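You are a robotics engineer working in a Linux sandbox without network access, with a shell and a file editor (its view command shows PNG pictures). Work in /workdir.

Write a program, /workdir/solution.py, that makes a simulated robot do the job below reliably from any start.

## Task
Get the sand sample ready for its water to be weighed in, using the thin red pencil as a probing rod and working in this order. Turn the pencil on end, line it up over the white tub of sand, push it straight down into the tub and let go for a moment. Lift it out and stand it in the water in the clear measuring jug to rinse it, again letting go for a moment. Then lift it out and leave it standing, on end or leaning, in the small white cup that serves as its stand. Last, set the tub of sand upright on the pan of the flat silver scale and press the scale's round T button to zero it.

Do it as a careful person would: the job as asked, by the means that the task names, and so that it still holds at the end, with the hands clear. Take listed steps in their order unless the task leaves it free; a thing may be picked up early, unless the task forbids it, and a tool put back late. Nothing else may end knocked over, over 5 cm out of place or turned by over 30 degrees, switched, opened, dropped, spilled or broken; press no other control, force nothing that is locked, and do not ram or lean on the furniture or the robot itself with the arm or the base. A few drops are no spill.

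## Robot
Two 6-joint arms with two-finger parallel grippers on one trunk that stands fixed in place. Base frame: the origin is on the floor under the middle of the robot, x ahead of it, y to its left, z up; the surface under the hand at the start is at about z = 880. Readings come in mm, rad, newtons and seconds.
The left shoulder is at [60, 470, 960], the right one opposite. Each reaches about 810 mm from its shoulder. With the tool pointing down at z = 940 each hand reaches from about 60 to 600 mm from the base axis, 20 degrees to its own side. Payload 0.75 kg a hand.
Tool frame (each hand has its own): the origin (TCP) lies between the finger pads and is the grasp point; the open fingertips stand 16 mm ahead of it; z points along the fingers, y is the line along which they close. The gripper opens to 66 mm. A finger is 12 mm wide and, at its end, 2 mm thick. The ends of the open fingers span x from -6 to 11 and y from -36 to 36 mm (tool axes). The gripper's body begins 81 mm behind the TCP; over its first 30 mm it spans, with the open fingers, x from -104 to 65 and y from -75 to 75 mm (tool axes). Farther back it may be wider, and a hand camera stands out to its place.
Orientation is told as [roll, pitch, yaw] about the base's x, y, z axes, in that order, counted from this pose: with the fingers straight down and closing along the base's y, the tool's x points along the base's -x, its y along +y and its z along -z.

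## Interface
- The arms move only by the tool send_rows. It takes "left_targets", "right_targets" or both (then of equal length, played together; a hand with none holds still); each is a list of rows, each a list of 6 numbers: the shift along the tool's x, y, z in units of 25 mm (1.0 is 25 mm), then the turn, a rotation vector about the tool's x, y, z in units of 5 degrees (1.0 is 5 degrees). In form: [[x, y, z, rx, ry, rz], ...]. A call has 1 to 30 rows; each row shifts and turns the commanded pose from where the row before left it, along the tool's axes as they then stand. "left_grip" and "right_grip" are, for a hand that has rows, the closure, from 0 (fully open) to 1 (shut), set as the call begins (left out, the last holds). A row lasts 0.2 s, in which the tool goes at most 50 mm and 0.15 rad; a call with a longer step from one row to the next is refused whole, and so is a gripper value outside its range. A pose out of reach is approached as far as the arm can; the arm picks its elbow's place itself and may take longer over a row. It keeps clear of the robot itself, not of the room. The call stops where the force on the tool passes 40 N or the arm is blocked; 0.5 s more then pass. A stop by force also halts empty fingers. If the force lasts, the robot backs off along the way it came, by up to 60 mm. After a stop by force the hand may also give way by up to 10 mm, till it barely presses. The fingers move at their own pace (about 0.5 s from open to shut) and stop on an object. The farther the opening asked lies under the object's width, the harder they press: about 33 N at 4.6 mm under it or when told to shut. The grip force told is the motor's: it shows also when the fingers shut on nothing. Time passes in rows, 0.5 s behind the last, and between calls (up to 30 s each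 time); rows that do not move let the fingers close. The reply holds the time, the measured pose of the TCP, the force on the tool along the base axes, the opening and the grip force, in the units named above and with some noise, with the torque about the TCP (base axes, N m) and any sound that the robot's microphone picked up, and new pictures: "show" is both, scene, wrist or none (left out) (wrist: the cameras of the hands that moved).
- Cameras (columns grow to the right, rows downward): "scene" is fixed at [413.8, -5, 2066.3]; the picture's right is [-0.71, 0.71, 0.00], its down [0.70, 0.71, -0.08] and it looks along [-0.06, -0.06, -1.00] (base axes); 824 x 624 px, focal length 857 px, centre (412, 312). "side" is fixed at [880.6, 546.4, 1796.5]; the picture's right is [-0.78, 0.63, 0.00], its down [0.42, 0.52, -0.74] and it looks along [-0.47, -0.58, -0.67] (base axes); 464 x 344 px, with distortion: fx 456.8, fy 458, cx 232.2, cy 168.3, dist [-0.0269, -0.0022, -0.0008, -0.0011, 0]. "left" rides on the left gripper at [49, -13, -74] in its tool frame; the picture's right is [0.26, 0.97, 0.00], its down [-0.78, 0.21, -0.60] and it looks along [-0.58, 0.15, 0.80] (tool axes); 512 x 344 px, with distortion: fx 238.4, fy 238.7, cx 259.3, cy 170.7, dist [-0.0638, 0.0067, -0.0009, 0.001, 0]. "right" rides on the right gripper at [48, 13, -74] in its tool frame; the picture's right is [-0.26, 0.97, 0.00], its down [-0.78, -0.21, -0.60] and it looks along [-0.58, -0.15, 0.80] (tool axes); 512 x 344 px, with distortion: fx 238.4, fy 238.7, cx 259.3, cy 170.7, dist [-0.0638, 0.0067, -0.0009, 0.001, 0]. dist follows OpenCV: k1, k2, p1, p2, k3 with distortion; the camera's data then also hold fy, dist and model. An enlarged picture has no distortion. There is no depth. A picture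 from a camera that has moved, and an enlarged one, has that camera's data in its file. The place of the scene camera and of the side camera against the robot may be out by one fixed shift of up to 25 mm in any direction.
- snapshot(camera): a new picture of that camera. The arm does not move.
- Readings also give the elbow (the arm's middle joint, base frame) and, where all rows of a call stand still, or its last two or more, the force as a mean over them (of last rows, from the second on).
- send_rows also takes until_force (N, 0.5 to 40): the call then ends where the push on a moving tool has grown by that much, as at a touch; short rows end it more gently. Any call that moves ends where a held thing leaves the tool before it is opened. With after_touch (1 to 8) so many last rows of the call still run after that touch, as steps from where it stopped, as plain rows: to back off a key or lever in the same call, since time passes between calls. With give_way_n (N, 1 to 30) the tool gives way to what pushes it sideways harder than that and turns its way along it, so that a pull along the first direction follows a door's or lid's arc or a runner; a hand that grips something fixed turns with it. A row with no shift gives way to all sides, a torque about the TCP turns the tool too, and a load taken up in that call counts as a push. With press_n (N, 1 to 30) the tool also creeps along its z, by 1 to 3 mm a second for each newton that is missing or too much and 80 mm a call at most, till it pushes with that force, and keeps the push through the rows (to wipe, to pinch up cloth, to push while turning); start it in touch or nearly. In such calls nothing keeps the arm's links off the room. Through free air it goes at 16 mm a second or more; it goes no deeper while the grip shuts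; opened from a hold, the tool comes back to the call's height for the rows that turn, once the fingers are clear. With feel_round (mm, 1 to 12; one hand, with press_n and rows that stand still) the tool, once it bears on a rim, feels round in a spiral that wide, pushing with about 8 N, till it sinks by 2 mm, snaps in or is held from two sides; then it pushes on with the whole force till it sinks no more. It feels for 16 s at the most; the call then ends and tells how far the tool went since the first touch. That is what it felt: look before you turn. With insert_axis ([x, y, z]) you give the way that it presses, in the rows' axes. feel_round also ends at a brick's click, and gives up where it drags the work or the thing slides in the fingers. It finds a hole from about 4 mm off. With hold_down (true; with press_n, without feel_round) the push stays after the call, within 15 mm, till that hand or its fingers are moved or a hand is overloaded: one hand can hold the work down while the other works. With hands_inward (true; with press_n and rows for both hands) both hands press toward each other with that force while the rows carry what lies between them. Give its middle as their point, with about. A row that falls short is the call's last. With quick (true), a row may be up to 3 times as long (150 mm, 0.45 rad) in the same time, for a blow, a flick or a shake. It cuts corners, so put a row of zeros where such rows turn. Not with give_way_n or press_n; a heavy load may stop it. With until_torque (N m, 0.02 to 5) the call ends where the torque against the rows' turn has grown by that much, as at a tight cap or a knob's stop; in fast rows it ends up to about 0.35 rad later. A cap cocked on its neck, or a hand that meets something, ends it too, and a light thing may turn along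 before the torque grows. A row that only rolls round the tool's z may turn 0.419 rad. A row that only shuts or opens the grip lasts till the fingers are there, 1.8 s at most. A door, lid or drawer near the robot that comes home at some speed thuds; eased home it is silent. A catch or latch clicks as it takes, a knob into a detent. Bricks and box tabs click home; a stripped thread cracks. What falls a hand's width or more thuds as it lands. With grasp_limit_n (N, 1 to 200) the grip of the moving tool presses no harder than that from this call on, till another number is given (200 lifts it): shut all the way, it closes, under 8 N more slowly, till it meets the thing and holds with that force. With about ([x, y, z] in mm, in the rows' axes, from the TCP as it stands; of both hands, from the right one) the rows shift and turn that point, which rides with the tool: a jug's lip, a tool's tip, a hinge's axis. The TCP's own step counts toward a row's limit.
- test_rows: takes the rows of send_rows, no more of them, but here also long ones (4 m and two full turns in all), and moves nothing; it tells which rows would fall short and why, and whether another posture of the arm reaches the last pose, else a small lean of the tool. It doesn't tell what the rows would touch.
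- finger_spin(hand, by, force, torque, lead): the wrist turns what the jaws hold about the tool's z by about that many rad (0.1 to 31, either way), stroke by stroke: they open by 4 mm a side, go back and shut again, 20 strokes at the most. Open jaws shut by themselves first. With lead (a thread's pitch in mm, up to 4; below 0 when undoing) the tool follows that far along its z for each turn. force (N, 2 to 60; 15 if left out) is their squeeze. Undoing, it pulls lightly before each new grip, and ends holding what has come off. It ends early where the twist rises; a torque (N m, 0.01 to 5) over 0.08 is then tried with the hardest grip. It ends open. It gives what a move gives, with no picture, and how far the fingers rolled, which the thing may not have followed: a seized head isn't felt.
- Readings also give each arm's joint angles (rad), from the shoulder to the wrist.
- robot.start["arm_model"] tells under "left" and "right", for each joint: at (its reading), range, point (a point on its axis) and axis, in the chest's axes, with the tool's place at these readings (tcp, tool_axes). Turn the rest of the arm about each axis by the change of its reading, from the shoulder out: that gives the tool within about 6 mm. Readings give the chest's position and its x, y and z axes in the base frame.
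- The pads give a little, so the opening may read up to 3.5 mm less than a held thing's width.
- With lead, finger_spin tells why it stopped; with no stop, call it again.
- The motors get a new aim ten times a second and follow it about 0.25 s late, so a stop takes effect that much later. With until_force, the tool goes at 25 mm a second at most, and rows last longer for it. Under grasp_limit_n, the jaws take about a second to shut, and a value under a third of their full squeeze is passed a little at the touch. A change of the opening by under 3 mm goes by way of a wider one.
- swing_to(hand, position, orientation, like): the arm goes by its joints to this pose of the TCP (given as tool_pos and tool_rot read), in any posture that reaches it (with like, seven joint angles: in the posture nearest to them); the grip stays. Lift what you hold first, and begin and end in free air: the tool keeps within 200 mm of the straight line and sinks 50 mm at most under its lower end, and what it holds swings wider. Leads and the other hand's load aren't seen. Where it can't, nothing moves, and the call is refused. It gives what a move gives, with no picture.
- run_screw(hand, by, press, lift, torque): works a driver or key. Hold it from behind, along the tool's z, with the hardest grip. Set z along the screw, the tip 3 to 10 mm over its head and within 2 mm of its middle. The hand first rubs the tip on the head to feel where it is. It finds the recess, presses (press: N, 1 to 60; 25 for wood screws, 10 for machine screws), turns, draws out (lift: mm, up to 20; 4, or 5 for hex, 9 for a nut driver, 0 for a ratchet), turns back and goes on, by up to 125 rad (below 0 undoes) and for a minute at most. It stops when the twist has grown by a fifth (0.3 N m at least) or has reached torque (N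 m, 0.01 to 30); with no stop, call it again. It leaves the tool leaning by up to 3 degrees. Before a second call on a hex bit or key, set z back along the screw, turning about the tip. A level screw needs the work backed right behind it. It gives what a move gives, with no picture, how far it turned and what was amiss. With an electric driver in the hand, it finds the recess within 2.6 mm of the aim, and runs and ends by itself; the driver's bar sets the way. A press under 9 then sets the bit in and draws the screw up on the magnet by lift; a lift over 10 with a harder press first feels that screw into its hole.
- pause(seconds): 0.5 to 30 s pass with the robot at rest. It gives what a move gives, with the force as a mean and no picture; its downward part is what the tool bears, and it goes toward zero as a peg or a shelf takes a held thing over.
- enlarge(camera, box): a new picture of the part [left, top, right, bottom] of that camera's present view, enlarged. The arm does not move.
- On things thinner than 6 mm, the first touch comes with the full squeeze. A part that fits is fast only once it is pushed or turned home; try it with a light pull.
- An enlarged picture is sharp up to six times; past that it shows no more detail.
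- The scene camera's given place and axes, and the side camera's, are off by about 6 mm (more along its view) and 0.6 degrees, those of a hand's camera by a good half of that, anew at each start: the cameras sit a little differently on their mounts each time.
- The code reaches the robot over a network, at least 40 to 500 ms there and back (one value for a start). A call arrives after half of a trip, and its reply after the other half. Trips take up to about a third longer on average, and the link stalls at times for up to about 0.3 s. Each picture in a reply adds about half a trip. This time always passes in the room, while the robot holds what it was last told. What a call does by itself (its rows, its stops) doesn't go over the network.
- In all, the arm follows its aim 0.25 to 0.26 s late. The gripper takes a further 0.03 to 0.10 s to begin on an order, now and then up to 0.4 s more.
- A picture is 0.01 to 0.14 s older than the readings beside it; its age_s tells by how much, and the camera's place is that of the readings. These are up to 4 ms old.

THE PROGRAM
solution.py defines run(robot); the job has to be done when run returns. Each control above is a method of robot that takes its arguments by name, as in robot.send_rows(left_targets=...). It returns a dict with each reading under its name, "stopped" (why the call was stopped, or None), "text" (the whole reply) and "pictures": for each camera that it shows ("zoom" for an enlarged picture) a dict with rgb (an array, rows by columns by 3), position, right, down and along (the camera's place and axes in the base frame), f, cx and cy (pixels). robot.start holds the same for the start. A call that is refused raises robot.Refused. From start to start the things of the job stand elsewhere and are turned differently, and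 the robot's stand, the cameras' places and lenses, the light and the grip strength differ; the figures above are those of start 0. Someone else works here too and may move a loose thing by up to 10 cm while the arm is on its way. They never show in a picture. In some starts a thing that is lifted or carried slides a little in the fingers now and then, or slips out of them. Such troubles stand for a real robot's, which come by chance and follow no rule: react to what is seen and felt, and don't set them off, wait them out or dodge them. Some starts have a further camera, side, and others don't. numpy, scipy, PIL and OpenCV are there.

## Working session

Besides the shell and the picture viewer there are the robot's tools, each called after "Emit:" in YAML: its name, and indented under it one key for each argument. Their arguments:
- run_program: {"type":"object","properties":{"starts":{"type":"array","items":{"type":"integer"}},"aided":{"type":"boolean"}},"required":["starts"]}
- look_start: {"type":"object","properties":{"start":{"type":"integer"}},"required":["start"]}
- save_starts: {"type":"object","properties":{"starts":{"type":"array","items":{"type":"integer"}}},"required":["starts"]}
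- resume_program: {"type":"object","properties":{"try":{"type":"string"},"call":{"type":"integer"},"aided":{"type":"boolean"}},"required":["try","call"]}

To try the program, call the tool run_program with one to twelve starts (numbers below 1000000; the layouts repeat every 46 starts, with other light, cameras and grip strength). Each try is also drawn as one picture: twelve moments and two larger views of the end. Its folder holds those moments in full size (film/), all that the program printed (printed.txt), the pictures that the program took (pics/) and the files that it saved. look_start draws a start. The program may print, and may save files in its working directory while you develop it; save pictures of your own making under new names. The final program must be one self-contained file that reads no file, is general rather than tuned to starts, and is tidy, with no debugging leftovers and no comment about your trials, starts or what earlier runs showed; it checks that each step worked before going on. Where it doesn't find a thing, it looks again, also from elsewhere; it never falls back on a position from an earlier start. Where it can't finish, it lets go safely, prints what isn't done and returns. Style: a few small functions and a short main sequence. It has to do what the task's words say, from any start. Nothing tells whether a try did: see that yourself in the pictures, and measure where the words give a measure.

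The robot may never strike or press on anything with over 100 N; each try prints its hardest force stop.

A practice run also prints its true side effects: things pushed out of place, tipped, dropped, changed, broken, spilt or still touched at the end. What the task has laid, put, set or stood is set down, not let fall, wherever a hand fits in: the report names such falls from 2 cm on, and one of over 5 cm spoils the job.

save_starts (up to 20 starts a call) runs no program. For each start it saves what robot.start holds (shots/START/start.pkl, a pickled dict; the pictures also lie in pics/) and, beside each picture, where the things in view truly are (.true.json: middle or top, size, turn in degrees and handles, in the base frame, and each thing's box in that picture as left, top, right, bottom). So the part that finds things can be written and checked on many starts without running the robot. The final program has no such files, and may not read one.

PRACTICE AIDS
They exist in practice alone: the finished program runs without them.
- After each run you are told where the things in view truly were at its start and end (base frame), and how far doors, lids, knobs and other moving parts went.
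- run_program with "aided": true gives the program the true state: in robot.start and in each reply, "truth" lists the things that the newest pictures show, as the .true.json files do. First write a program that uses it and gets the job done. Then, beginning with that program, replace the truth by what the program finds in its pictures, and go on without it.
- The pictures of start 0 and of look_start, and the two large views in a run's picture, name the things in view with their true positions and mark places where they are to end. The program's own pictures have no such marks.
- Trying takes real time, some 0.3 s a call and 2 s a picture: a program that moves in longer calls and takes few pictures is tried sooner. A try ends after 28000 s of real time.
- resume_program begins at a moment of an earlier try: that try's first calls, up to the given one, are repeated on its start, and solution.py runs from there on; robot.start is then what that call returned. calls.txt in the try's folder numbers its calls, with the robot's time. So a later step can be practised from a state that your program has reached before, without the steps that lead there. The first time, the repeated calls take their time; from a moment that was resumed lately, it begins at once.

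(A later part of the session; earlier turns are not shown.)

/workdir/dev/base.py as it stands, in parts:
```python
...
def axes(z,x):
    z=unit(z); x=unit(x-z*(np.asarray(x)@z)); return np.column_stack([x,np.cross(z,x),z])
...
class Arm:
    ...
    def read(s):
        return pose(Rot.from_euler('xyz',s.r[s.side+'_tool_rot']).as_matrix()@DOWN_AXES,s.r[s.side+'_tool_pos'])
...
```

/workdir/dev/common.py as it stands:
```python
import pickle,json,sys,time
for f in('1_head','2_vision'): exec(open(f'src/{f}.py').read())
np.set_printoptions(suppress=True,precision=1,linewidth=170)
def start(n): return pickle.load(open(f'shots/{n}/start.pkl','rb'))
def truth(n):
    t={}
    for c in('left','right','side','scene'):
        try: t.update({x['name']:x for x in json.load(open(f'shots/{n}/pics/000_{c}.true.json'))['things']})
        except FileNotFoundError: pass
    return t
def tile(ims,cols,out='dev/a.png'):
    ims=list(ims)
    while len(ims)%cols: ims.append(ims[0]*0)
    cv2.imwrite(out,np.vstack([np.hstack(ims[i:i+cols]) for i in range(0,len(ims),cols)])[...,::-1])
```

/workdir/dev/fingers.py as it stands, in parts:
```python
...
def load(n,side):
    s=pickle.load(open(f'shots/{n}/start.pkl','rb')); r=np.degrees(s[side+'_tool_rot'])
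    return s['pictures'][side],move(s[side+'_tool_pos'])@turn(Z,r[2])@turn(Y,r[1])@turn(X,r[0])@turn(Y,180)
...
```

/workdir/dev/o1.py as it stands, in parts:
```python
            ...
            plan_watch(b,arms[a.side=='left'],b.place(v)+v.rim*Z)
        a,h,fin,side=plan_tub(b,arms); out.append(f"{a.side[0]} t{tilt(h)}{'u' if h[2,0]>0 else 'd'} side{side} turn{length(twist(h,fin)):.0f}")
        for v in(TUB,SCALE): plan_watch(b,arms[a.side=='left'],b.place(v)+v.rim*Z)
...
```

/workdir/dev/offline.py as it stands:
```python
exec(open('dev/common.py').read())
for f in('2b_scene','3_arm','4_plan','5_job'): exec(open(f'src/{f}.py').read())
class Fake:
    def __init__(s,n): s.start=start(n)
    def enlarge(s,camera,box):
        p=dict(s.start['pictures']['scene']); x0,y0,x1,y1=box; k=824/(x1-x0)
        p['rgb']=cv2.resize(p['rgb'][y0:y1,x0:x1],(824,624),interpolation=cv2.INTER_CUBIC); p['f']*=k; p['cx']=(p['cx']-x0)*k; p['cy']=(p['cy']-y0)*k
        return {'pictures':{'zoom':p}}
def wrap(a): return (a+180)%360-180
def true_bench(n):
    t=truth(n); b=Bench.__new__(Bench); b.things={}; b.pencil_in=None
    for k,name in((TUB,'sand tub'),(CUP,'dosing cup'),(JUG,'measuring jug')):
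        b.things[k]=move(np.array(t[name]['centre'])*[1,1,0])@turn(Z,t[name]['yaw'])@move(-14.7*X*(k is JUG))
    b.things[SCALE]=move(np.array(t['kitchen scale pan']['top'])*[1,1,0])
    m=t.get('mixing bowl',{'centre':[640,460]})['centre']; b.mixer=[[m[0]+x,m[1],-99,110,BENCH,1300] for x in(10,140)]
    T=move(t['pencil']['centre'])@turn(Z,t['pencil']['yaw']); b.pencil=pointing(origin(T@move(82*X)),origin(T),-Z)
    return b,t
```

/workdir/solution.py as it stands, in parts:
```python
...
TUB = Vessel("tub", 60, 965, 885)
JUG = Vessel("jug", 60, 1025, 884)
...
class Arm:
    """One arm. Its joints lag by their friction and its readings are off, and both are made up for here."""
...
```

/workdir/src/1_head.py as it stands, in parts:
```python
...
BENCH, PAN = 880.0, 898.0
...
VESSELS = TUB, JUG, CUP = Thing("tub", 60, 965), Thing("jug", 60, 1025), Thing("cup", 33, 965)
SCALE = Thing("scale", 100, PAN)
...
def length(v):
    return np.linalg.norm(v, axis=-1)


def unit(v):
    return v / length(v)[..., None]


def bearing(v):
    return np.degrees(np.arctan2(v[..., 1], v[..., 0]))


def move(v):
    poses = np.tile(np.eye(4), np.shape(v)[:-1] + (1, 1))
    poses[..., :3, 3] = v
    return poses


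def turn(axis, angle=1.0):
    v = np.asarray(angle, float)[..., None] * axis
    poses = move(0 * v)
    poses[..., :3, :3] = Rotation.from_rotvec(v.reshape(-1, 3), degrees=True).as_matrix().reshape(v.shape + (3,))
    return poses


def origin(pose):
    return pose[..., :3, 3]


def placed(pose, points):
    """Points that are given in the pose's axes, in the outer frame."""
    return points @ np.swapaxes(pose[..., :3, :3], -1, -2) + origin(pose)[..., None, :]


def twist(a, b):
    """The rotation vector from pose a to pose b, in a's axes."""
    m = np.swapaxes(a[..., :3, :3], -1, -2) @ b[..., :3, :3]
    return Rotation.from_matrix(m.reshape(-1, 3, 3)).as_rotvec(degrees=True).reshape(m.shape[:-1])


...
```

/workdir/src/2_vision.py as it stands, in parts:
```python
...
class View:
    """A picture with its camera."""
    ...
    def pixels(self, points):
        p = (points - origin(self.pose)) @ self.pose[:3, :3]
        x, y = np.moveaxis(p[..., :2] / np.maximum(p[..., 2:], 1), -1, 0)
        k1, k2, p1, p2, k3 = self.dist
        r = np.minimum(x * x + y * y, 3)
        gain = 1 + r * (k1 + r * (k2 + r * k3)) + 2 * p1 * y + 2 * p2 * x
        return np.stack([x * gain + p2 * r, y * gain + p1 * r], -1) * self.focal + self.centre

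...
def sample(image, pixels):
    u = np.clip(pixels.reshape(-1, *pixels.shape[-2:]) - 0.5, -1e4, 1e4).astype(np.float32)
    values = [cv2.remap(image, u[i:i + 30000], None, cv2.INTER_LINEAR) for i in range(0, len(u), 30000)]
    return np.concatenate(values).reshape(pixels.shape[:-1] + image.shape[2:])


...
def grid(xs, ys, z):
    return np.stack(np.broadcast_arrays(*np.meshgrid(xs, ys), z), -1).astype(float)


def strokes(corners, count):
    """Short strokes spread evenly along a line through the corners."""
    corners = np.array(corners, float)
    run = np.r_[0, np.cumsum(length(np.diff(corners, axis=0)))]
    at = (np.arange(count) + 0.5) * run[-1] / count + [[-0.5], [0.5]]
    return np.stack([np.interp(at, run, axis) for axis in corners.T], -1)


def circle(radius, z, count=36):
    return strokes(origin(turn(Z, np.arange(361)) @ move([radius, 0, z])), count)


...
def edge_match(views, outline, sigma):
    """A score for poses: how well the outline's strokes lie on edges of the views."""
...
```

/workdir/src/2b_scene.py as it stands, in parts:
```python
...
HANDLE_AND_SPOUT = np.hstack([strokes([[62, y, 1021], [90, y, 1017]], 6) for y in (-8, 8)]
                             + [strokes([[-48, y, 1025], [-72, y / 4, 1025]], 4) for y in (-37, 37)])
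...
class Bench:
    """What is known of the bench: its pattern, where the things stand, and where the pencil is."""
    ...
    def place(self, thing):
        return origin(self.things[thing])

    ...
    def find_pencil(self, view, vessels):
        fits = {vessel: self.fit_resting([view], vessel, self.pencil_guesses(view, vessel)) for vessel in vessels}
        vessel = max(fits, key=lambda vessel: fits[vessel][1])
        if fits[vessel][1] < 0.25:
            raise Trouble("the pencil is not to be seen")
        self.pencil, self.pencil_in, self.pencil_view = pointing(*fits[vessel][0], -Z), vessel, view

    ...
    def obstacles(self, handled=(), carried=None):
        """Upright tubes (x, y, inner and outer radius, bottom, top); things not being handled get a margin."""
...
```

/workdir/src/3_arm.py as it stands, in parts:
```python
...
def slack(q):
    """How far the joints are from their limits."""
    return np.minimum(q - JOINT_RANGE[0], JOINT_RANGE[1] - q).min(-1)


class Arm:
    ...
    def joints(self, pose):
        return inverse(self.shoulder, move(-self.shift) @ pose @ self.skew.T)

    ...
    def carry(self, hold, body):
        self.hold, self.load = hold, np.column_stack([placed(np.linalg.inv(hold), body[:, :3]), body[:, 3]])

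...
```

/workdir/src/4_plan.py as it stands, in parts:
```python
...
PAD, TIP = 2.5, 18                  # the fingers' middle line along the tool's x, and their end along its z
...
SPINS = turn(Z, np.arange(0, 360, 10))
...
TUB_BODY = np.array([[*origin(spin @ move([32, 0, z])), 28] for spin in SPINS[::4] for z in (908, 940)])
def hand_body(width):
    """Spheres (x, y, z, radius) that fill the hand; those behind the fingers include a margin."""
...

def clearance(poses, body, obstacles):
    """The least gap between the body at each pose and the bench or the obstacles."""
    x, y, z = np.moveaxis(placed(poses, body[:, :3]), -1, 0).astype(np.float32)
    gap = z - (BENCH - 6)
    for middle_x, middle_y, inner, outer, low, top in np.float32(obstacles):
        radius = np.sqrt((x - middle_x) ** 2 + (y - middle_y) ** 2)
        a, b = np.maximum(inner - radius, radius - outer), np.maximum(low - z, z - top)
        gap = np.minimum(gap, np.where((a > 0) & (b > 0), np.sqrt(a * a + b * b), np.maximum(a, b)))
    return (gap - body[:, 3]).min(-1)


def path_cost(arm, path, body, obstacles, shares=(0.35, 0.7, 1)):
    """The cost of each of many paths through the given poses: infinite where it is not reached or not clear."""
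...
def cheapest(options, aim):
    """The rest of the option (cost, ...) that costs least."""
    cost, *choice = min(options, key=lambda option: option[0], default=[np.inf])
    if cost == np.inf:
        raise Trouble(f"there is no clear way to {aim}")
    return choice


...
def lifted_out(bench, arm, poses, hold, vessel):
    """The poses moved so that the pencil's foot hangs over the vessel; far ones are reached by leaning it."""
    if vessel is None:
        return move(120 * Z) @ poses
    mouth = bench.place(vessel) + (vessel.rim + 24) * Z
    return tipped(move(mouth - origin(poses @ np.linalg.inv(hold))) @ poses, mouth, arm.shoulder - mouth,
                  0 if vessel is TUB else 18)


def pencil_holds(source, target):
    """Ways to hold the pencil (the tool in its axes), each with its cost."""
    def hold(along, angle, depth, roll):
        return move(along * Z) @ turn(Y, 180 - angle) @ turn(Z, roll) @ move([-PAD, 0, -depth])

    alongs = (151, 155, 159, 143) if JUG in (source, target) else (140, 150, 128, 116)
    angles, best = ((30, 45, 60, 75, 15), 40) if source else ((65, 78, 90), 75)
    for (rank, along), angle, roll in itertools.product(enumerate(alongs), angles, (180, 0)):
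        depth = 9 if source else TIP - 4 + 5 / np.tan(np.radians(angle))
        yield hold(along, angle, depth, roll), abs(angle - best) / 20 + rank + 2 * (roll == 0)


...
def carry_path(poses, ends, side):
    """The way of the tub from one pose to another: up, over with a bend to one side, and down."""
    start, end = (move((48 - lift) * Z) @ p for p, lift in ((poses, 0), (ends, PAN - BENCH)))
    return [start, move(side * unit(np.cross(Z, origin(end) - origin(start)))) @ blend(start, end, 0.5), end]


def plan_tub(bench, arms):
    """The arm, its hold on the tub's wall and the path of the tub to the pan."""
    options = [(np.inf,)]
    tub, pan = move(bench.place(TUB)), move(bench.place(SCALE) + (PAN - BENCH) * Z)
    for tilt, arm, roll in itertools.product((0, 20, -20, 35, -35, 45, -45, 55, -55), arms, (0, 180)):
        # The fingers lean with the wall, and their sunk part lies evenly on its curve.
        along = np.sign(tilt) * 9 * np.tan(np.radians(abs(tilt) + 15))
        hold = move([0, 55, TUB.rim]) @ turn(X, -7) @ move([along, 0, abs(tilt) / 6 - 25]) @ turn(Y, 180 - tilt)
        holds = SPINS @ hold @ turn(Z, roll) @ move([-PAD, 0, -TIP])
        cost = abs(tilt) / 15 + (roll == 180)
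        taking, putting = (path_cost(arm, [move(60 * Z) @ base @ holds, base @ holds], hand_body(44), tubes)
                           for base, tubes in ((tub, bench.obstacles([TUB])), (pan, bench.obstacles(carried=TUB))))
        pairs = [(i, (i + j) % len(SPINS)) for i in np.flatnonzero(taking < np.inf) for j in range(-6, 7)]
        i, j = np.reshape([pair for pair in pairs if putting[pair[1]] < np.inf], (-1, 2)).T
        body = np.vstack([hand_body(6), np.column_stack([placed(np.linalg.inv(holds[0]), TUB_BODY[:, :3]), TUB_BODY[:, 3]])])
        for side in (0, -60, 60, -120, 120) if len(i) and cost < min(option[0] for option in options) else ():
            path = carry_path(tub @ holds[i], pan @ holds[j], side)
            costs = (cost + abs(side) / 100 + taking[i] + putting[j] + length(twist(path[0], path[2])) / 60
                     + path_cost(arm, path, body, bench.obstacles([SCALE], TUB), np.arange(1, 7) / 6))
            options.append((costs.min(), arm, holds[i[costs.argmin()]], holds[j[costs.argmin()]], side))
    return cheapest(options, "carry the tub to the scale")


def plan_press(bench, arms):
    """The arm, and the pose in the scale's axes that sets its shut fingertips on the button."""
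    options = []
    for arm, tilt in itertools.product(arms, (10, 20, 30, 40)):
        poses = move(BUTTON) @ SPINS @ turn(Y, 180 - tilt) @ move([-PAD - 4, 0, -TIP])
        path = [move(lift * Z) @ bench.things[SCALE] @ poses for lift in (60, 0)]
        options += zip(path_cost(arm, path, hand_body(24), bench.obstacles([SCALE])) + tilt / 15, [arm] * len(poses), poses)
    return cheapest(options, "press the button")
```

View /workdir/dev/a.png

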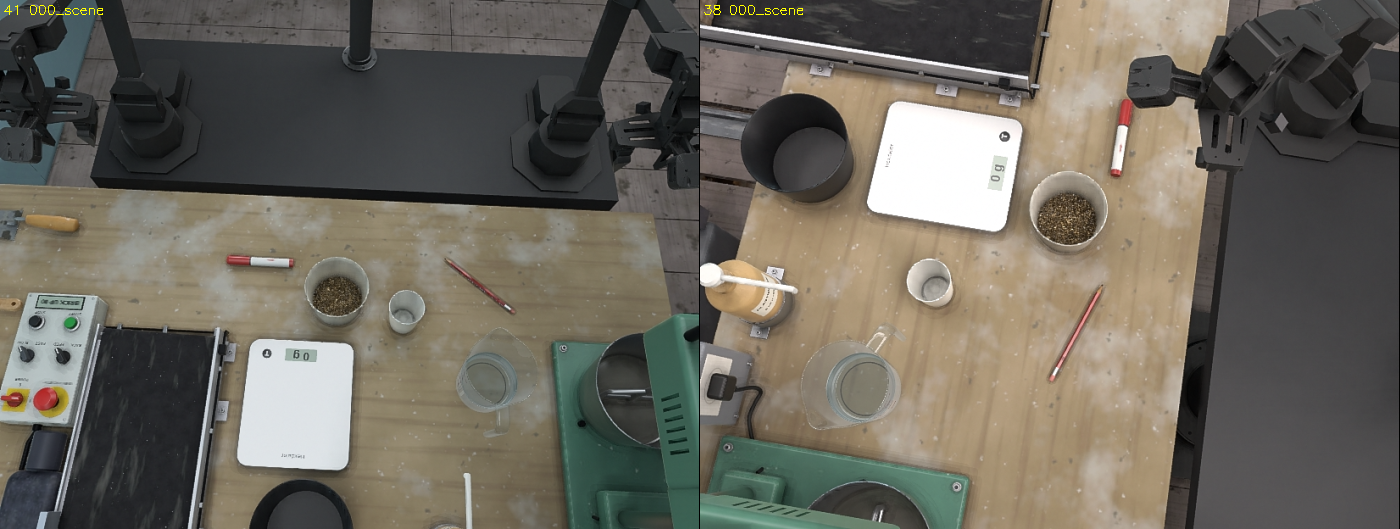

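```bash
cd /workdir && python3 - <<'EOF'
p=open('src/4_plan.py').read()
p=p.replace("((65, 78, 90), 75)","((78, 90, 65, 102, 114), 78)").replace("5 / np.tan(np.radians(angle))","5 / abs(np.tan(np.radians(angle)))")
p=p.replace("        return move(120 * Z) @ poses\n","        return move(110 * Z + 40 * unit(arm.shoulder - origin(poses))) @ poses\n")
open('src/4_plan.py','w').write(p)
EOF
python3 dev/o1.py "(9,24,30,43,21,38,2,10,16)"; cat > dev/o3.py <<'EOF'
exec(open('dev/offline.py').read())
n=int(sys.argv[1]); bench,t=true_bench(n); f=Fake(n); arms=[Arm(f,s) for s in('left','right')]
print({k.name:bench.place(k) for k in bench.things})
tub, pan = move(bench.place(TUB)), move(bench.place(SCALE) + (PAN - BENCH) * Z)
for tilt, arm, roll in itertools.product((35, -35, 45, -45, 55, -55,65,-65,72,-72), arms[1:], (0, 180)):
        along = np.sign(tilt) * 9 * np.tan(np.radians(abs(tilt) + 15))
        hold = move([0, 55, TUB.rim]) @ turn(X, -7) @ move([along, 0, abs(tilt) / 6 - 25]) @ turn(Y, 180 - tilt)
        holds = SPINS @ hold @ turn(Z, roll) @ move([-PAD, 0, -TIP])
        print(tilt,roll,[(round(slack(arm.joints(move(l*Z)@base@holds)).max()), round(clearance(move(l*Z)@base@holds,hand_body(44),tubes).max())) for base, tubes in ((tub, bench.obstacles([TUB])), (pan, bench.obstacles(carried=TUB))) for l in(0,60)])
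EOF
python3 dev/o3.py 41
```

```text
9 l al102d s139 t11>105 c3.7 | l al45u s151 t78>44 c6.3 | l al45u s151 t44>65 c2.4 | r t45u side0 turn10 | r t20 1s
24 l al102d s139 t12>105 c3.5 | l al45u s151 t77>48 c6.4 | l al45u s151 t48>65 c2.5 | r t45u side0 turn0 | r t9 1s
30 l al102d s139 t12>105 c4.3 | l al45u s151 t78>48 c5.3 | r al75u s155 t73>93 c4.1 | r t45u side0 turn0 | r t9 2s
43 l al102u s149 t11>103 c5.3 | l al45u s151 t77>48 c5.3 | l al45u s151 t53>64 c3.2 | r t35u side0 turn0 | r t9 2s
21 l al102d s139 t12>105 c3.7 | l al45u s159 t77>56 c5.3 | l al60u s159 t72>79 c3.1 | r t35u side0 turn10 | r t9 2s
38 l al78u s141 t11>81 c5.4 | l al60u s159 t90>71 c4.9 | l al60u s159 t71>79 c3.4 | r t45u side0 turn20 | r t20 1s
2 l al102d s139 t12>105 c3.5 | l al45u s151 t77>46 c5.2 | l al45u s151 t48>65 c2.5 | r t21u side0 turn0 | r t9 2s
10 l al90d s140 t0>93 c3.1 | l al45u s151 t77>50 c5.8 | l al45u s151 t50>65 c2.5 | r t35u side0 turn0 | r t9 2s
16 l al90u s140 t0>93 c2.8 | l al45u s151 t63>44 c5.1 | l al29u s151 t30>50 c2.6 | r t35u side0 turn0 | r t9 2s
{'tub': array([465., -18.,   0.]), 'cup': array([499., 113.,   0.]), 'jug': array([619.3, 265.3,   0. ]), 'scale': array([687., -80.,   0.])}
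35 0 [(41, 14), (41, 38), (-20, 57), (-20, 117)]
35 180 [(42, 14), (41, 38), (-20, 57), (-20, 117)]
-35 0 [(42, 14), (42, 38), (-20, 57), (-20, 117)]
-35 180 [(42, 14), (40, 38), (-20, 57), (-20, 117)]
45 0 [(42, 12), (45, 39), (-18, 58), (-20, 118)]
45 180 [(42, 12), (45, 39), (-7, 58), (-20, 118)]
-45 0 [(40, 12), (45, 39), (-8, 58), (-20, 118)]
-45 180 [(40, 12), (46, 39), (-20, 58), (-20, 118)]
55 0 [(41, 5), (45, 41), (8, 59), (-11, 119)]
55 180 [(41, 5), (45, 41), (11, 43), (-5, 97)]
-55 0 [(39, 5), (43, 41), (11, 43), (-4, 97)]
-55 180 [(39, 5), (43, 41), (9, 59), (-10, 119)]
65 0 [(37, -2), (42, 31), (7, 47), (-8, 107)]
65 180 [(37, -2), (42, 26), (9, 8), (-4, 66)]
-65 0 [(38, -2), (41, 26), (9, 8), (-3, 66)]
-65 180 [(38, -2), (41, 31), (7, 47), (-7, 107)]
72 0 [(23, -16), (27, 15), (-20, 34), (-20, 94)]
72 180 [(23, -31), (27, -27), (-20, -13), (-20, 47)]
-72 0 [(23, -31), (27, -27), (-20, -13), (-20, 47)]
-72 180 [(23, -16), (27, 15), (-20, 34), (-20, 94)]
```

```bash
cd /workdir && python3 - <<'EOF'
p=open('src/4_plan.py').read()
a=p.index("def plan_tub"); b=p.index("def plan_press")
p=p[:a]+'''def wall_holds(tilt, roll):
    """Holds all round the tub's wall: the fingers lean with it, and their sunk part lies evenly on its curve."""
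    along = np.sign(tilt) * 9 * np.tan(np.radians(abs(tilt) + 15))
    hold = move([0, 55, TUB.rim]) @ turn(X, -7) @ move([along, 0, abs(tilt) / 6 - 25]) @ turn(Y, 180 - tilt)
    return SPINS @ hold @ turn(Z, roll) @ move([-PAD, 0, -TIP])


def plan_tub(bench, arms):
    """The arm, its hold on the tub's wall, its pose from the pan's middle at the end, and the bend of the way."""
    options = [(np.inf,)]
    tub, pan = move(bench.place(TUB)), move(bench.place(SCALE) + (PAN - BENCH) * Z)
    for short, tilt, arm, roll in itertools.product((0, 12, 24), (0, 20, -20, 35, -35, 45, -45, 55, -55), arms, (0, 180)):
        cost, holds = short / 6 + abs(tilt) / 15 + (roll == 180), wall_holds(tilt, roll)
        finals = move(short * unit((arm.shoulder - origin(pan)) * [1, 1, 0])) @ holds
        taking, putting = (path_cost(arm, [move(45 * Z) @ poses, poses], hand_body(44), tubes) for poses, tubes in
                           ((tub @ holds, bench.obstacles([TUB])), (pan @ finals, bench.obstacles(carried=TUB))))
        i, j = np.nonzero(np.isfinite(taking[:, None] + putting) & (SPINS[:, :3, 0] @ SPINS[:, :3, 0].T > 0.49))
        body = np.vstack([hand_body(6), held(holds[0], TUB_BODY)])
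        for side in (0, -60, 60, -120, 120) if len(i) and cost < min(option[0] for option in options) else ():
            path = carry_path(tub @ holds[i], pan @ finals[j], side)
            costs = (cost + abs(side) / 100 + taking[i] + putting[j] + length(twist(path[0], path[2])) / 60
                     + path_cost(arm, path, body, bench.obstacles([SCALE], TUB), np.arange(1, 7) / 6))
            options.append((costs.min(), arm, holds[i[costs.argmin()]], finals[j[costs.argmin()]], side))
    return cheapest(options, "carry the tub to the scale")


'''+p[b:]
p=p.replace('''def clearance(''','''def held(hold, body):
    """The spheres of a held thing in the tool's axes."""
    return np.column_stack([placed(np.linalg.inv(hold), body[:, :3]), body[:, 3]])


def clearance(''')
open('src/4_plan.py','w').write(p)
p=open('src/3_arm.py').read()
p=p.replace("hold, np.column_stack([placed(np.linalg.inv(hold), body[:, :3]), body[:, 3]])","hold, held(hold, body)")
open('src/3_arm.py','w').write(p)
p=open('dev/o1.py').read()
p=p.replace("turn{length(twist(h,fin)):.0f}","turn{length(twist(h,fin)):.0f} short{length(origin(fin@np.linalg.inv(h))):.0f}")
open('dev/o1.py','w').write(p)
EOF
(python3 dev/o1.py "range(0,23)" > /tmp/a.txt &  python3 dev/o1.py "range(23,46)" > /tmp/b.txt; wait); cat /tmp/a.txt /tmp/b.txt | awk -F'|' '{print substr($1,1,12) $4 $5}' | paste - - -
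cat > dev/o4.py <<'EOF'
exec(open('dev/offline.py').read())
for n in eval(sys.argv[1]):
    tb,t=true_bench(n); t0=time.time()
    try:
        b=Bench(Fake(n)); off=b.place(SCALE)-tb.place(SCALE)
        s=' '.join(f"{k.name} {length(b.place(k)-off-tb.place(k)):.0f}" for k in VESSELS)+f" jugyaw {wrap(bearing(b.things[JUG][:3,0])-bearing(tb.things[JUG][:3,0])):.0f}"
        s+=f" mixer {(np.array(b.mixer[0][:2])-off[:2]-tb.mixer[0][:2]).round() if b.mixer else None}"
        b.find_pencil(b.pencil_view,[None]); e=placed(np.linalg.inv(tb.pencil)@move(-off)@b.pencil,np.outer([0,150],Z))
        s+=f" pencil {e[0,1:].round(1)} {(e[1,1:]-[0,150]).round(1)}"
    except Trouble as e: s+=' !! '+str(e)
    print(n,s,f'{time.time()-t0:.0f}s',flush=True)
EOF
(python3 dev/o4.py "range(0,30)" > /tmp/a.txt &  python3 dev/o4.py "range(30,60)" > /tmp/b.txt; wait); cat /tmp/a.txt /tmp/b.txt
```

```text
0 l al78u s1 r t45u side0 turn0 short0  r t9 3s	1 l al78u s1 r t45u side0 turn20 short0  r t20 2s	2 l al102d s r t21u side0 turn0 short0  r t9 4s
3 l al78u s1 r t35u side0 turn0 short0  r t9 4s	4 l al78u s1 r t45u side0 turn0 short0  r t9 2s	5 l al78u s1 r t35u side0 turn0 short0  r t9 4s
6 l al78u s1 r t55u side0 turn10 short12  r t29 2s	7 l al78u s1 r t45u side0 turn0 short12  r t20 2s	8 l al78u s1 r t35u side0 turn0 short0  r t9 4s
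9 l al102d s r t45u side0 turn10 short0  r t20 2s	10 l al90d s r t35u side0 turn0 short0  r t9 4s	11 l al78u s r t35u side0 turn0 short0  r t9 4s
12 r al78u s r t45u side0 turn10 short0  r t20 2s	13 l al78u s r t45u side0 turn10 short0  r t20 2s	14 l al78u s r t35u side0 turn0 short0  r t9 4s
15 l al78u s r t35u side-60 turn0 short0  r t9 3s	16 l al90u s r t35u side0 turn0 short0  r t9 4s	17 l al78u s r t35u side0 turn0 short0  r t9 3s
18 l al78u s r t35u side0 turn0 short0  r t9 3s	19 l al78u s r t55u side0 turn10 short12  r t29 1s	20 r al78u s r t35u side0 turn0 short0  r t9 4s
21 l al102d  r t35u side0 turn10 short0  r t9 3s	22 l al78u s r t45u side0 turn10 short12  r t20 2s	23 l al78u s r t45u side0 turn10 short24  r t30 2s
24 l al102d  r t45u side0 turn0 short0  r t9 3s	25 l al78d s r t35u side0 turn0 short0  r t9 4s	26 l al78u s r t45u side0 turn10 short0  r t20 2s
27 l al78u s r t35u side0 turn0 short0  r t9 3s	28 l al78u s r t55u side0 turn10 short12  r t30 1s	29 l al78u s r t45u side0 turn0 short0  r t9 3s
30 l al102d  r t45u side0 turn0 short0  r t9 3s	31 l al78d s r t35u side0 turn0 short0  r t9 4s	32 l al78u s r t21u side0 turn0 short0  r t9 4s
33 l al78u s r t35u side0 turn10 short0  r t9 3s	34 r al78u s r t35u side0 turn0 short0  r t9 4s	35 l al78u s r t35u side0 turn0 short0  r t9 3s
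36 l al78u s r t35u side0 turn0 short0  r t9 4s	37 l al78u s r t35u side0 turn0 short0  r t9 3s	38 l al78u s r t45u side0 turn20 short0  r t20 3s
39 l al78u s r t35u side0 turn0 short0  r t9 5s	40 l al78u s r t45u side0 turn0 short24  r t30 2s	41 l al78u s r t55u side0 turn10 short24  r t29 1s
42 l al78u s r t35u side0 turn0 short0  r t9 4s	43 l al102u  r t35u side0 turn0 short0  r t9 3s	44 l al78u s r t45u side0 turn10 short0  r t20 3s
45 l al78u s r t35u side-60 turn0 short0  r t9 3s		
0 tub 2 jug 3 cup 2 jugyaw -113 mixer [18. 13.] pencil [-3.1 -4.4] [-2.9 -4.4] 3s
1 tub 2 jug 5 cup 3 jugyaw 4 mixer [ 9. 13.] pencil [-4.3  2.1] [-1.8  2.1] 3s
2 tub 2 jug 6 cup 2 jugyaw 3 mixer [5. 9.] pencil [-3.5  2.2] [-0.5  2.2] 3s
3 tub 1 jug 3 cup 2 jugyaw -1 mixer [20. 10.] pencil [-2.8  0.6] [-2.7  0.6] 3s
4 tub 4 jug 3 cup 3 jugyaw -1 mixer [16. 14.] pencil [0.2 2.2] [-0.2  2.2] 3s
5 tub 2 jug 1 cup 1 jugyaw -1 mixer [20. 14.] pencil [-0.3 -0.4] [ 0.2 -0.4] 3s
6 tub 2 jug 2 cup 1 jugyaw -95 mixer [67. 12.] pencil [-1.5  0.3] [0.3 0.3] 3s
7 tub 5 jug 3 cup 2 jugyaw -1 mixer [11. 11.] pencil [ 0.1 -4.1] [ 0.7 -4.2] 3s
8 tub 3 jug 2 cup 1 jugyaw -1 mixer [ 8. 14.] pencil [ 1.7 -1.2] [ 1.9 -1.2] 3s
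9 tub 2 jug 2 cup 3 jugyaw -1 mixer [17. 10.] pencil [ 0.6 -0.1] [ 1.8 -0.1] 3s
10 tub 2 jug 3 cup 1 jugyaw -1 mixer [20.  9.] pencil [4.4 2.6] [2.7 2.6] 3s
11 tub 2 jug 2 cup 1 jugyaw 2 mixer [11. 13.] pencil [ 1.6 -0.4] [ 0.7 -0.4] 3s
12 tub 3 jug 2 cup 2 jugyaw 0 mixer [10. 12.] pencil [0.5 3.3] [1.2 3.3] 3s
13 tub 3 jug 2 cup 0 jugyaw 0 mixer [19. 21.] pencil [-0.8 -1.1] [-1.1 -1.1] 3s
14 tub 1 jug 2 cup 2 jugyaw 1 mixer [12. 14.] pencil [1.2 0.4] [2.8 0.4] 3s
15 tub 1 jug 3 cup 1 jugyaw 1 mixer [ 7. 12.] pencil [-0.8 -0.2] [-0.4 -0.2] 3s
16 tub 2 jug 3 cup 1 jugyaw -2 mixer [11. 14.] pencil [-1.4  1.1] [0.5 1.1] 3s
17 tub 5 jug 6 cup 1 jugyaw 0 mixer [11. 14.] pencil [1.5 2.1] [3.3 2.1] 3s
18 tub 3 jug 2 cup 1 jugyaw 1 mixer [ 9. 12.] pencil [-1.  -2.5] [-0.3 -2.5] 3s
19 tub 2 jug 2 cup 1 jugyaw -2 mixer [14. 12.] pencil [0.3 0.8] [2.3 0.8] 3s
20 tub 1 jug 4 cup 1 jugyaw -129 mixer [18. 10.] pencil [ 2.2 -3.6] [ 1.1 -3.6] 3s
21 tub 2 jug 2 cup 3 jugyaw 2 mixer [11. 16.] pencil [ 2.5 -1.7] [ 1.2 -1.7] 3s
22 tub 2 jug 3 cup 2 jugyaw -1 mixer [20.  9.] pencil [ 2.6 -3.7] [ 2.4 -3.7] 3s
23 tub 3 jug 4 cup 4 jugyaw -0 mixer [15. 12.] pencil [ 3.2 -5.3] [ 1.3 -5.4] 3s
24 tub 1 jug 2 cup 1 jugyaw 2 mixer None pencil [-0.   0.2] [1.  0.2] 3s
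25 tub 3 jug 4 cup 5 jugyaw -0 mixer [19. 14.] pencil [ 5.7 -1.9] [ 5.4 -1.9] 3s
26 tub 0 jug 0 cup 1 jugyaw 0 mixer [110.  11.] pencil [-0.2 -1. ] [ 0.8 -1. ] 3s
27 tub 1 jug 2 cup 1 jugyaw 1 mixer None pencil [ 0.7 -2.6] [ 1.1 -2.6] 3s
28 tub 4 jug 3 cup 3 jugyaw 1 mixer [ 8. 12.] pencil [-5.4  3.6] [-3.1  3.6] 3s
29 tub 3 jug 4 cup 1 jugyaw 3 mixer [12. 13.] pencil [ 1.8 -1. ] [ 3.3 -1. ] 3s
30 tub 2 jug 1 cup 0 jugyaw -1 mixer None pencil [ 2.2 -3.5] [ 0.6 -3.5] 3s
31 tub 3 jug 2 cup 0 jugyaw 0 mixer [14. 12.] pencil [-0.6 -0.2] [-0.4 -0.2] 3s
32 tub 1 jug 1 cup 2 jugyaw 1 mixer [16.  9.] pencil [ 0.  -1.1] [ 0.2 -1.1] 3s
33 tub 1 jug 2 cup 0 jugyaw -1 mixer [19. 11.] pencil [ 2.7 -1. ] [ 3.1 -1. ] 3s
34 tub 2 jug 2 cup 2 jugyaw 2 mixer None pencil [ 0.7 -1.9] [ 1.1 -1.9] 3s
35 tub 5 jug 8 cup 2 jugyaw 0 mixer [3. 9.] pencil [ 4.  -7.8] [ 5.8 -7.8] 3s
36 tub 2 jug 3 cup 1 jugyaw -2 mixer [16.  9.] pencil [-1.  0.] [0.5 0. ] 3s
37 tub 2 jug 2 cup 1 jugyaw 1 mixer [15. 10.] pencil [ 1.1 -1.1] [ 0.3 -1.1] 3s
38 tub 3 jug 7 cup 3 jugyaw 2 mixer [14. 13.] pencil [ 0.9 -3.8] [ 1.6 -3.8] 3s
39 tub 3 jug 3 cup 2 jugyaw -2 mixer [20.  8.] pencil [0.5 3. ] [-1.3  2.9] 3s
40 tub 1 jug 1 cup 0 jugyaw 2 mixer [16. 57.] pencil [-0.2  1. ] [-0.4  1. ] 3s
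41 tub 2 jug 5 cup 3 jugyaw 1 mixer [23.  9.] pencil [0.1 4.1] [-2.8  4.1] 3s
42 tub 1 jug 1 cup 1 jugyaw 0 mixer [15. 12.] pencil [-1.3  0.4] [-1.2  0.4] 3s
43 tub 1 jug 0 cup 2 jugyaw -2 mixer [13. 14.] pencil [ 0.7 -0.3] [ 1.3 -0.3] 3s
44 tub 1 jug 2 cup 0 jugyaw 0 mixer [12. 11.] pencil [-0.4 -1.9] [ 0.2 -1.9] 3s
45 tub 3 jug 0 cup 3 jugyaw 1 mixer [15.  8.] pencil [ 0.5 -3.3] [ 1.  -3.3] 3s
46 tub 4 jug 6 cup 2 jugyaw -2 mixer [22. 13.] pencil [-5.8 -4.7] [-3.6 -4.7] 3s
47 tub 2 jug 3 cup 1 jugyaw 2 mixer [15. 14.] pencil [-1.5 -1.7] [-0.1 -1.7] 3s
48 tub 2 jug 2 cup 3 jugyaw 1 mixer [13. 13.] pencil [-0.3 -2.4] [ 0.  -2.4] 3s
49 tub 2 jug 0 cup 2 jugyaw -1 mixer [17. 12.] pencil [-1.2  1.4] [-0.   1.4] 3s
50 tub 2 jug 3 cup 1 jugyaw 1 mixer [15. 10.] pencil [-1.7 -2.3] [-1.  -2.3] 3s
51 tub 5 jug 1 cup 2 jugyaw -103 mixer [11. 13.] pencil [ 2.1 -1.7] [ 4.  -1.7] 3s
52 tub 2 jug 3 cup 2 jugyaw -1 mixer [17. 12.] pencil [-1.6 -1.5] [-1.  -1.5] 3s
53 tub 1 jug 3 cup 1 jugyaw -1 mixer [61. 63.] pencil [ 0.5 20.2] [ 1.3 20.2] 3s
54 tub 1 jug 2 cup 1 jugyaw -1 mixer [14.  8.] pencil [ 0.1 -2.7] [-1.1 -2.7] 3s
55 tub 5 jug 6 cup 4 jugyaw 2 mixer [ 6. 14.] pencil [-4.3 -3.3] [-0.9 -3.4] 3s
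56 tub 2 jug 1 cup 1 jugyaw 2 mixer [15. 13.] pencil [ 0.7 -2.2] [-0.2 -2.3] 3s
57 tub 3 jug 3 cup 3 jugyaw 69 mixer [19.  9.] pencil [3.7 3.8] [2.6 3.8] 3s
58 tub 2 jug 1 cup 0 jugyaw -1 mixer [16. 11.] pencil [ 1.6 -1.6] [ 1.  -1.6] 3s
59 tub 2 jug 4 cup 1 jugyaw 2 mixer [ 9. 13.] pencil [-0.3  2.1] [-0.2  2.1] 3s
```

```bash
cd /workdir && cat > dev/o5.py <<'EOF'
exec(open('dev/offline.py').read())
ims=[]
for n in eval(sys.argv[1]):
    tb,t=true_bench(n); b=Bench(Fake(n)); v=b.pencil_view; b.find_pencil(v,[None])
    im=v.rgb.copy()
    if n==53: c=v.pixels(placed(b.pencil,np.array([[0,0,84]])))[0]; pts=v.pixels(placed(b.pencil,np.outer([0,146,168],Z)))
    else: c=v.pixels(b.place(JUG)[None]+980*Z)[0]; pts=v.pixels(placed(b.things[JUG],HANDLE_AND_SPOUT[0]))
    for p in pts: cv2.circle(im,tuple(int(x) for x in p),1,(0,0,255),-1)
    ims.append(cv2.resize(cv2.getRectSubPix(im,(380,380),tuple(float(x) for x in c)),(520,520)))
tile(ims,3)
EOF
python3 dev/o5.py "(0,6,20,51,57,53)"
```

```text
(no output)
```

View /workdir/dev/a.png

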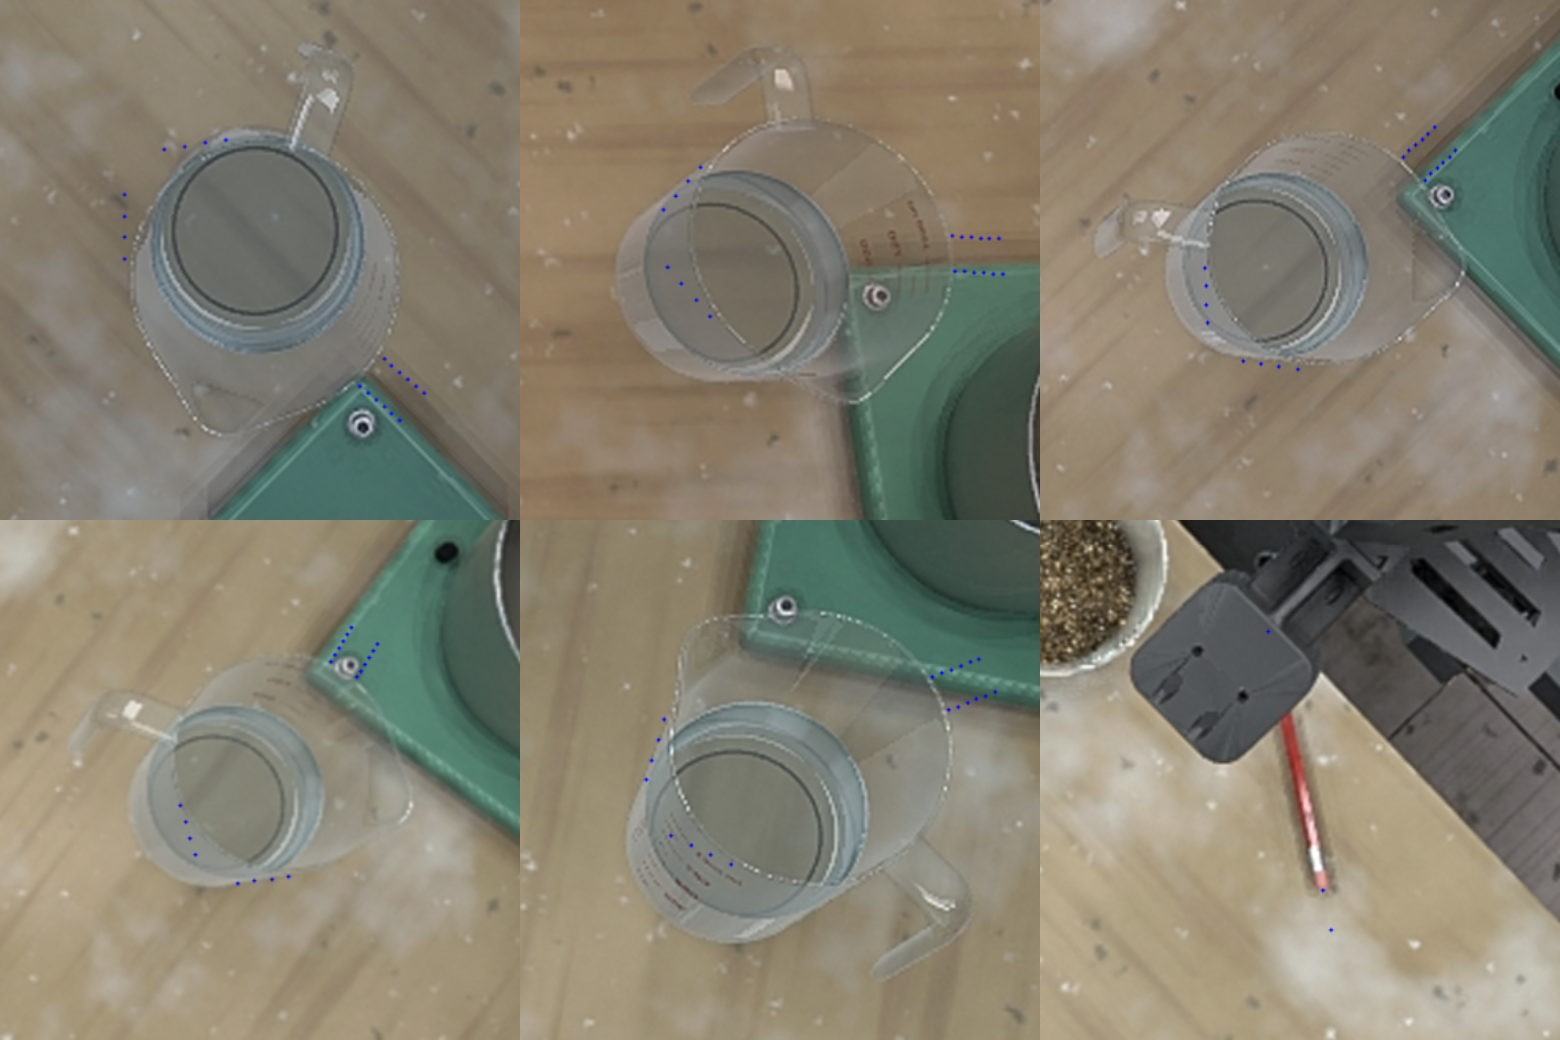

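```bash
cd /workdir && cat > dev/o6.py <<'EOF'
exec(open('dev/offline.py').read())
acc={};cache={}
for n in range(60):
    tb,t=true_bench(n); b=Bench(Fake(n)); v=b.pencil_view
    P=move(b.place(JUG))@turn(Z,bearing(tb.things[JUG][:3,0]))
    cache[n]=(P,v.pose,v.focal,v.centre,v.rgb)
pickle.dump(cache,open('/tmp/jugs.pkl','wb'))
EOF
python3 dev/o6.py; cat > dev/o7.py <<'EOF'
exec(open('dev/offline.py').read())
C=pickle.load(open('/tmp/jugs.pkl','rb')); acc={}
def mk(c):
    v=View.__new__(View); P,v.pose,v.focal,v.centre,v.rgb=c; v.dist=np.zeros(5); return P,v
for n,c in C.items():
    P,v=mk(c); e=length(v.edges).astype(np.float32)
    for z in(1025,1012,990,950):
        acc[z]=acc.get(z,0)+sample(e,v.pixels(placed(P,grid(np.arange(-100,130,.33),np.arange(-80,80,.33),z))))/60
ims=[]
for z,a in acc.items():
    im=cv2.cvtColor(np.uint8(np.clip(a*450,0,255)),cv2.COLOR_GRAY2RGB)
    for x in range(-100,130,10):
        for y in range(-80,80,10): cv2.circle(im,(int((x+100)/.33),int((y+80)/.33)),1,(255,255,0) if x%50==0 and y%50==0 else (255,0,0),-1)
    ims.append(im)
tile(ims,2)
EOF
python3 dev/o7.py
```

```text
(no output)
```

View /workdir/dev/a.png

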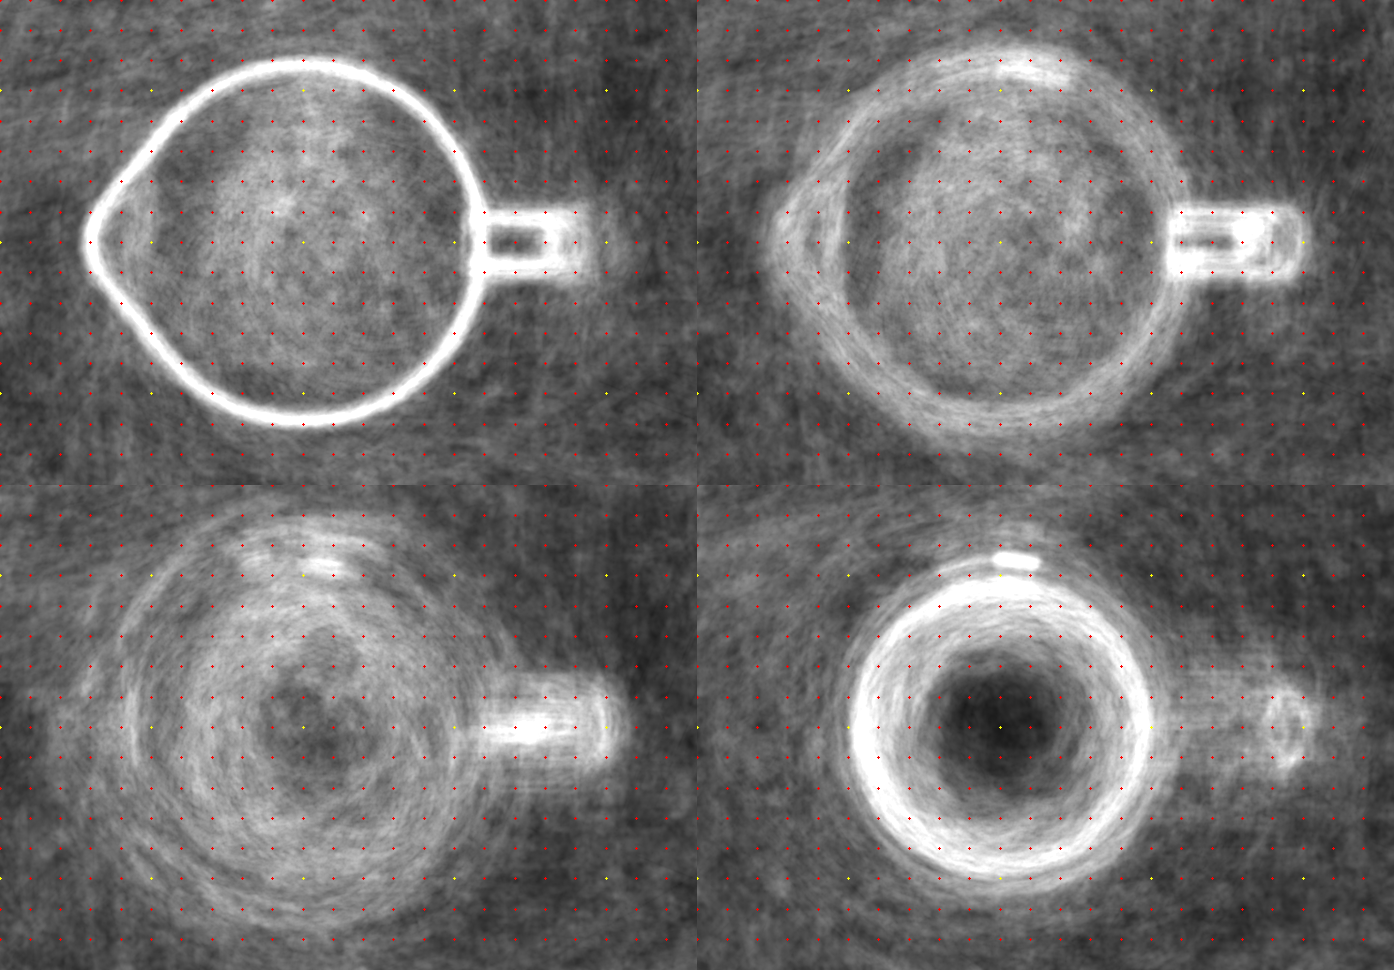

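```bash
cd /workdir && cat > dev/o7.py <<'EOF'
exec(open('dev/offline.py').read())
C=pickle.load(open('/tmp/jugs.pkl','rb')); acc={}
def mk(c):
    v=View.__new__(View); P,v.pose,v.focal,v.centre,v.rgb=c; v.dist=np.zeros(5); return P,v
sp=lambda n:strokes([[-50, -32, 1025], [-68, -9, 1025], [-71, 0, 1025], [-68, 9, 1025], [-50, 32, 1025]], n)
hd=lambda n:[strokes([[62, y, 1019], [84, y, 1017]], n) for y in (-10, 10)]
dn=lambda n:[strokes([[98, y, 1000], [96, y, 945]], n) for y in (-9, 9)]
for name,M in dict(old=HANDLE_AND_SPOUT,a=np.hstack([sp(16)]+hd(4)),b=np.hstack([sp(24)]+hd(4)),c=np.hstack([sp(24)]+hd(5)+dn(3)),d=sp(24)).items():
  for sg in(0.7,1):
    m=[]
    for n,c in C.items():
        P,v=mk(c); s=edge_match([v],M,sg)(P@turn(Z,np.arange(-180,180))); near=abs(np.arange(-180,180))<25
        m.append(s[near].max()-s[~near].max())
    print(name,sg,np.sort(m)[:8]*100,np.median(m))
EOF
python3 dev/o7.py
```

```text
old 0.7 [-13.9  -5.4  -4.5  -2.8   0.4   1.1   3.5   4.2] 0.17008829245007445
old 1 [-12.4  -5.4  -2.3  -1.8  -1.7   2.8   3.6   3.8] 0.15679573084746612
a 0.7 [-11.4  -8.9  -6.9  -6.8  -4.9  -4.7  -4.2  -3.8] 0.13702846017155274
a 1 [-10.3  -8.3  -5.5  -4.3  -4.3  -4.2  -2.7  -2.4] 0.12787136164765303
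b 0.7 [-13.9 -12.3 -11.1  -9.4  -6.4  -5.2  -4.6  -4.3] 0.10528755656672023
b 1 [-11.9 -11.5 -10.3  -8.9  -6.6  -6.3  -4.3  -3.9] 0.09602154036313014
c 0.7 [-11.   -9.7  -5.2  -3.4  -2.4  -2.1  -1.5  -1.1] 0.13331948011684838
c 1 [-10.5  -9.7  -5.2  -2.5  -2.5  -2.4  -1.    0. ] 0.1296685072214928
d 0.7 [-23.8 -21.4 -20.2 -16.4 -16.2 -15.5 -14.4 -14. ] 0.03623847937614827
d 1 [-23.1 -21.5 -20.7 -17.2 -16.5 -16.5 -14.6 -12.3] 0.015236822451729803
```

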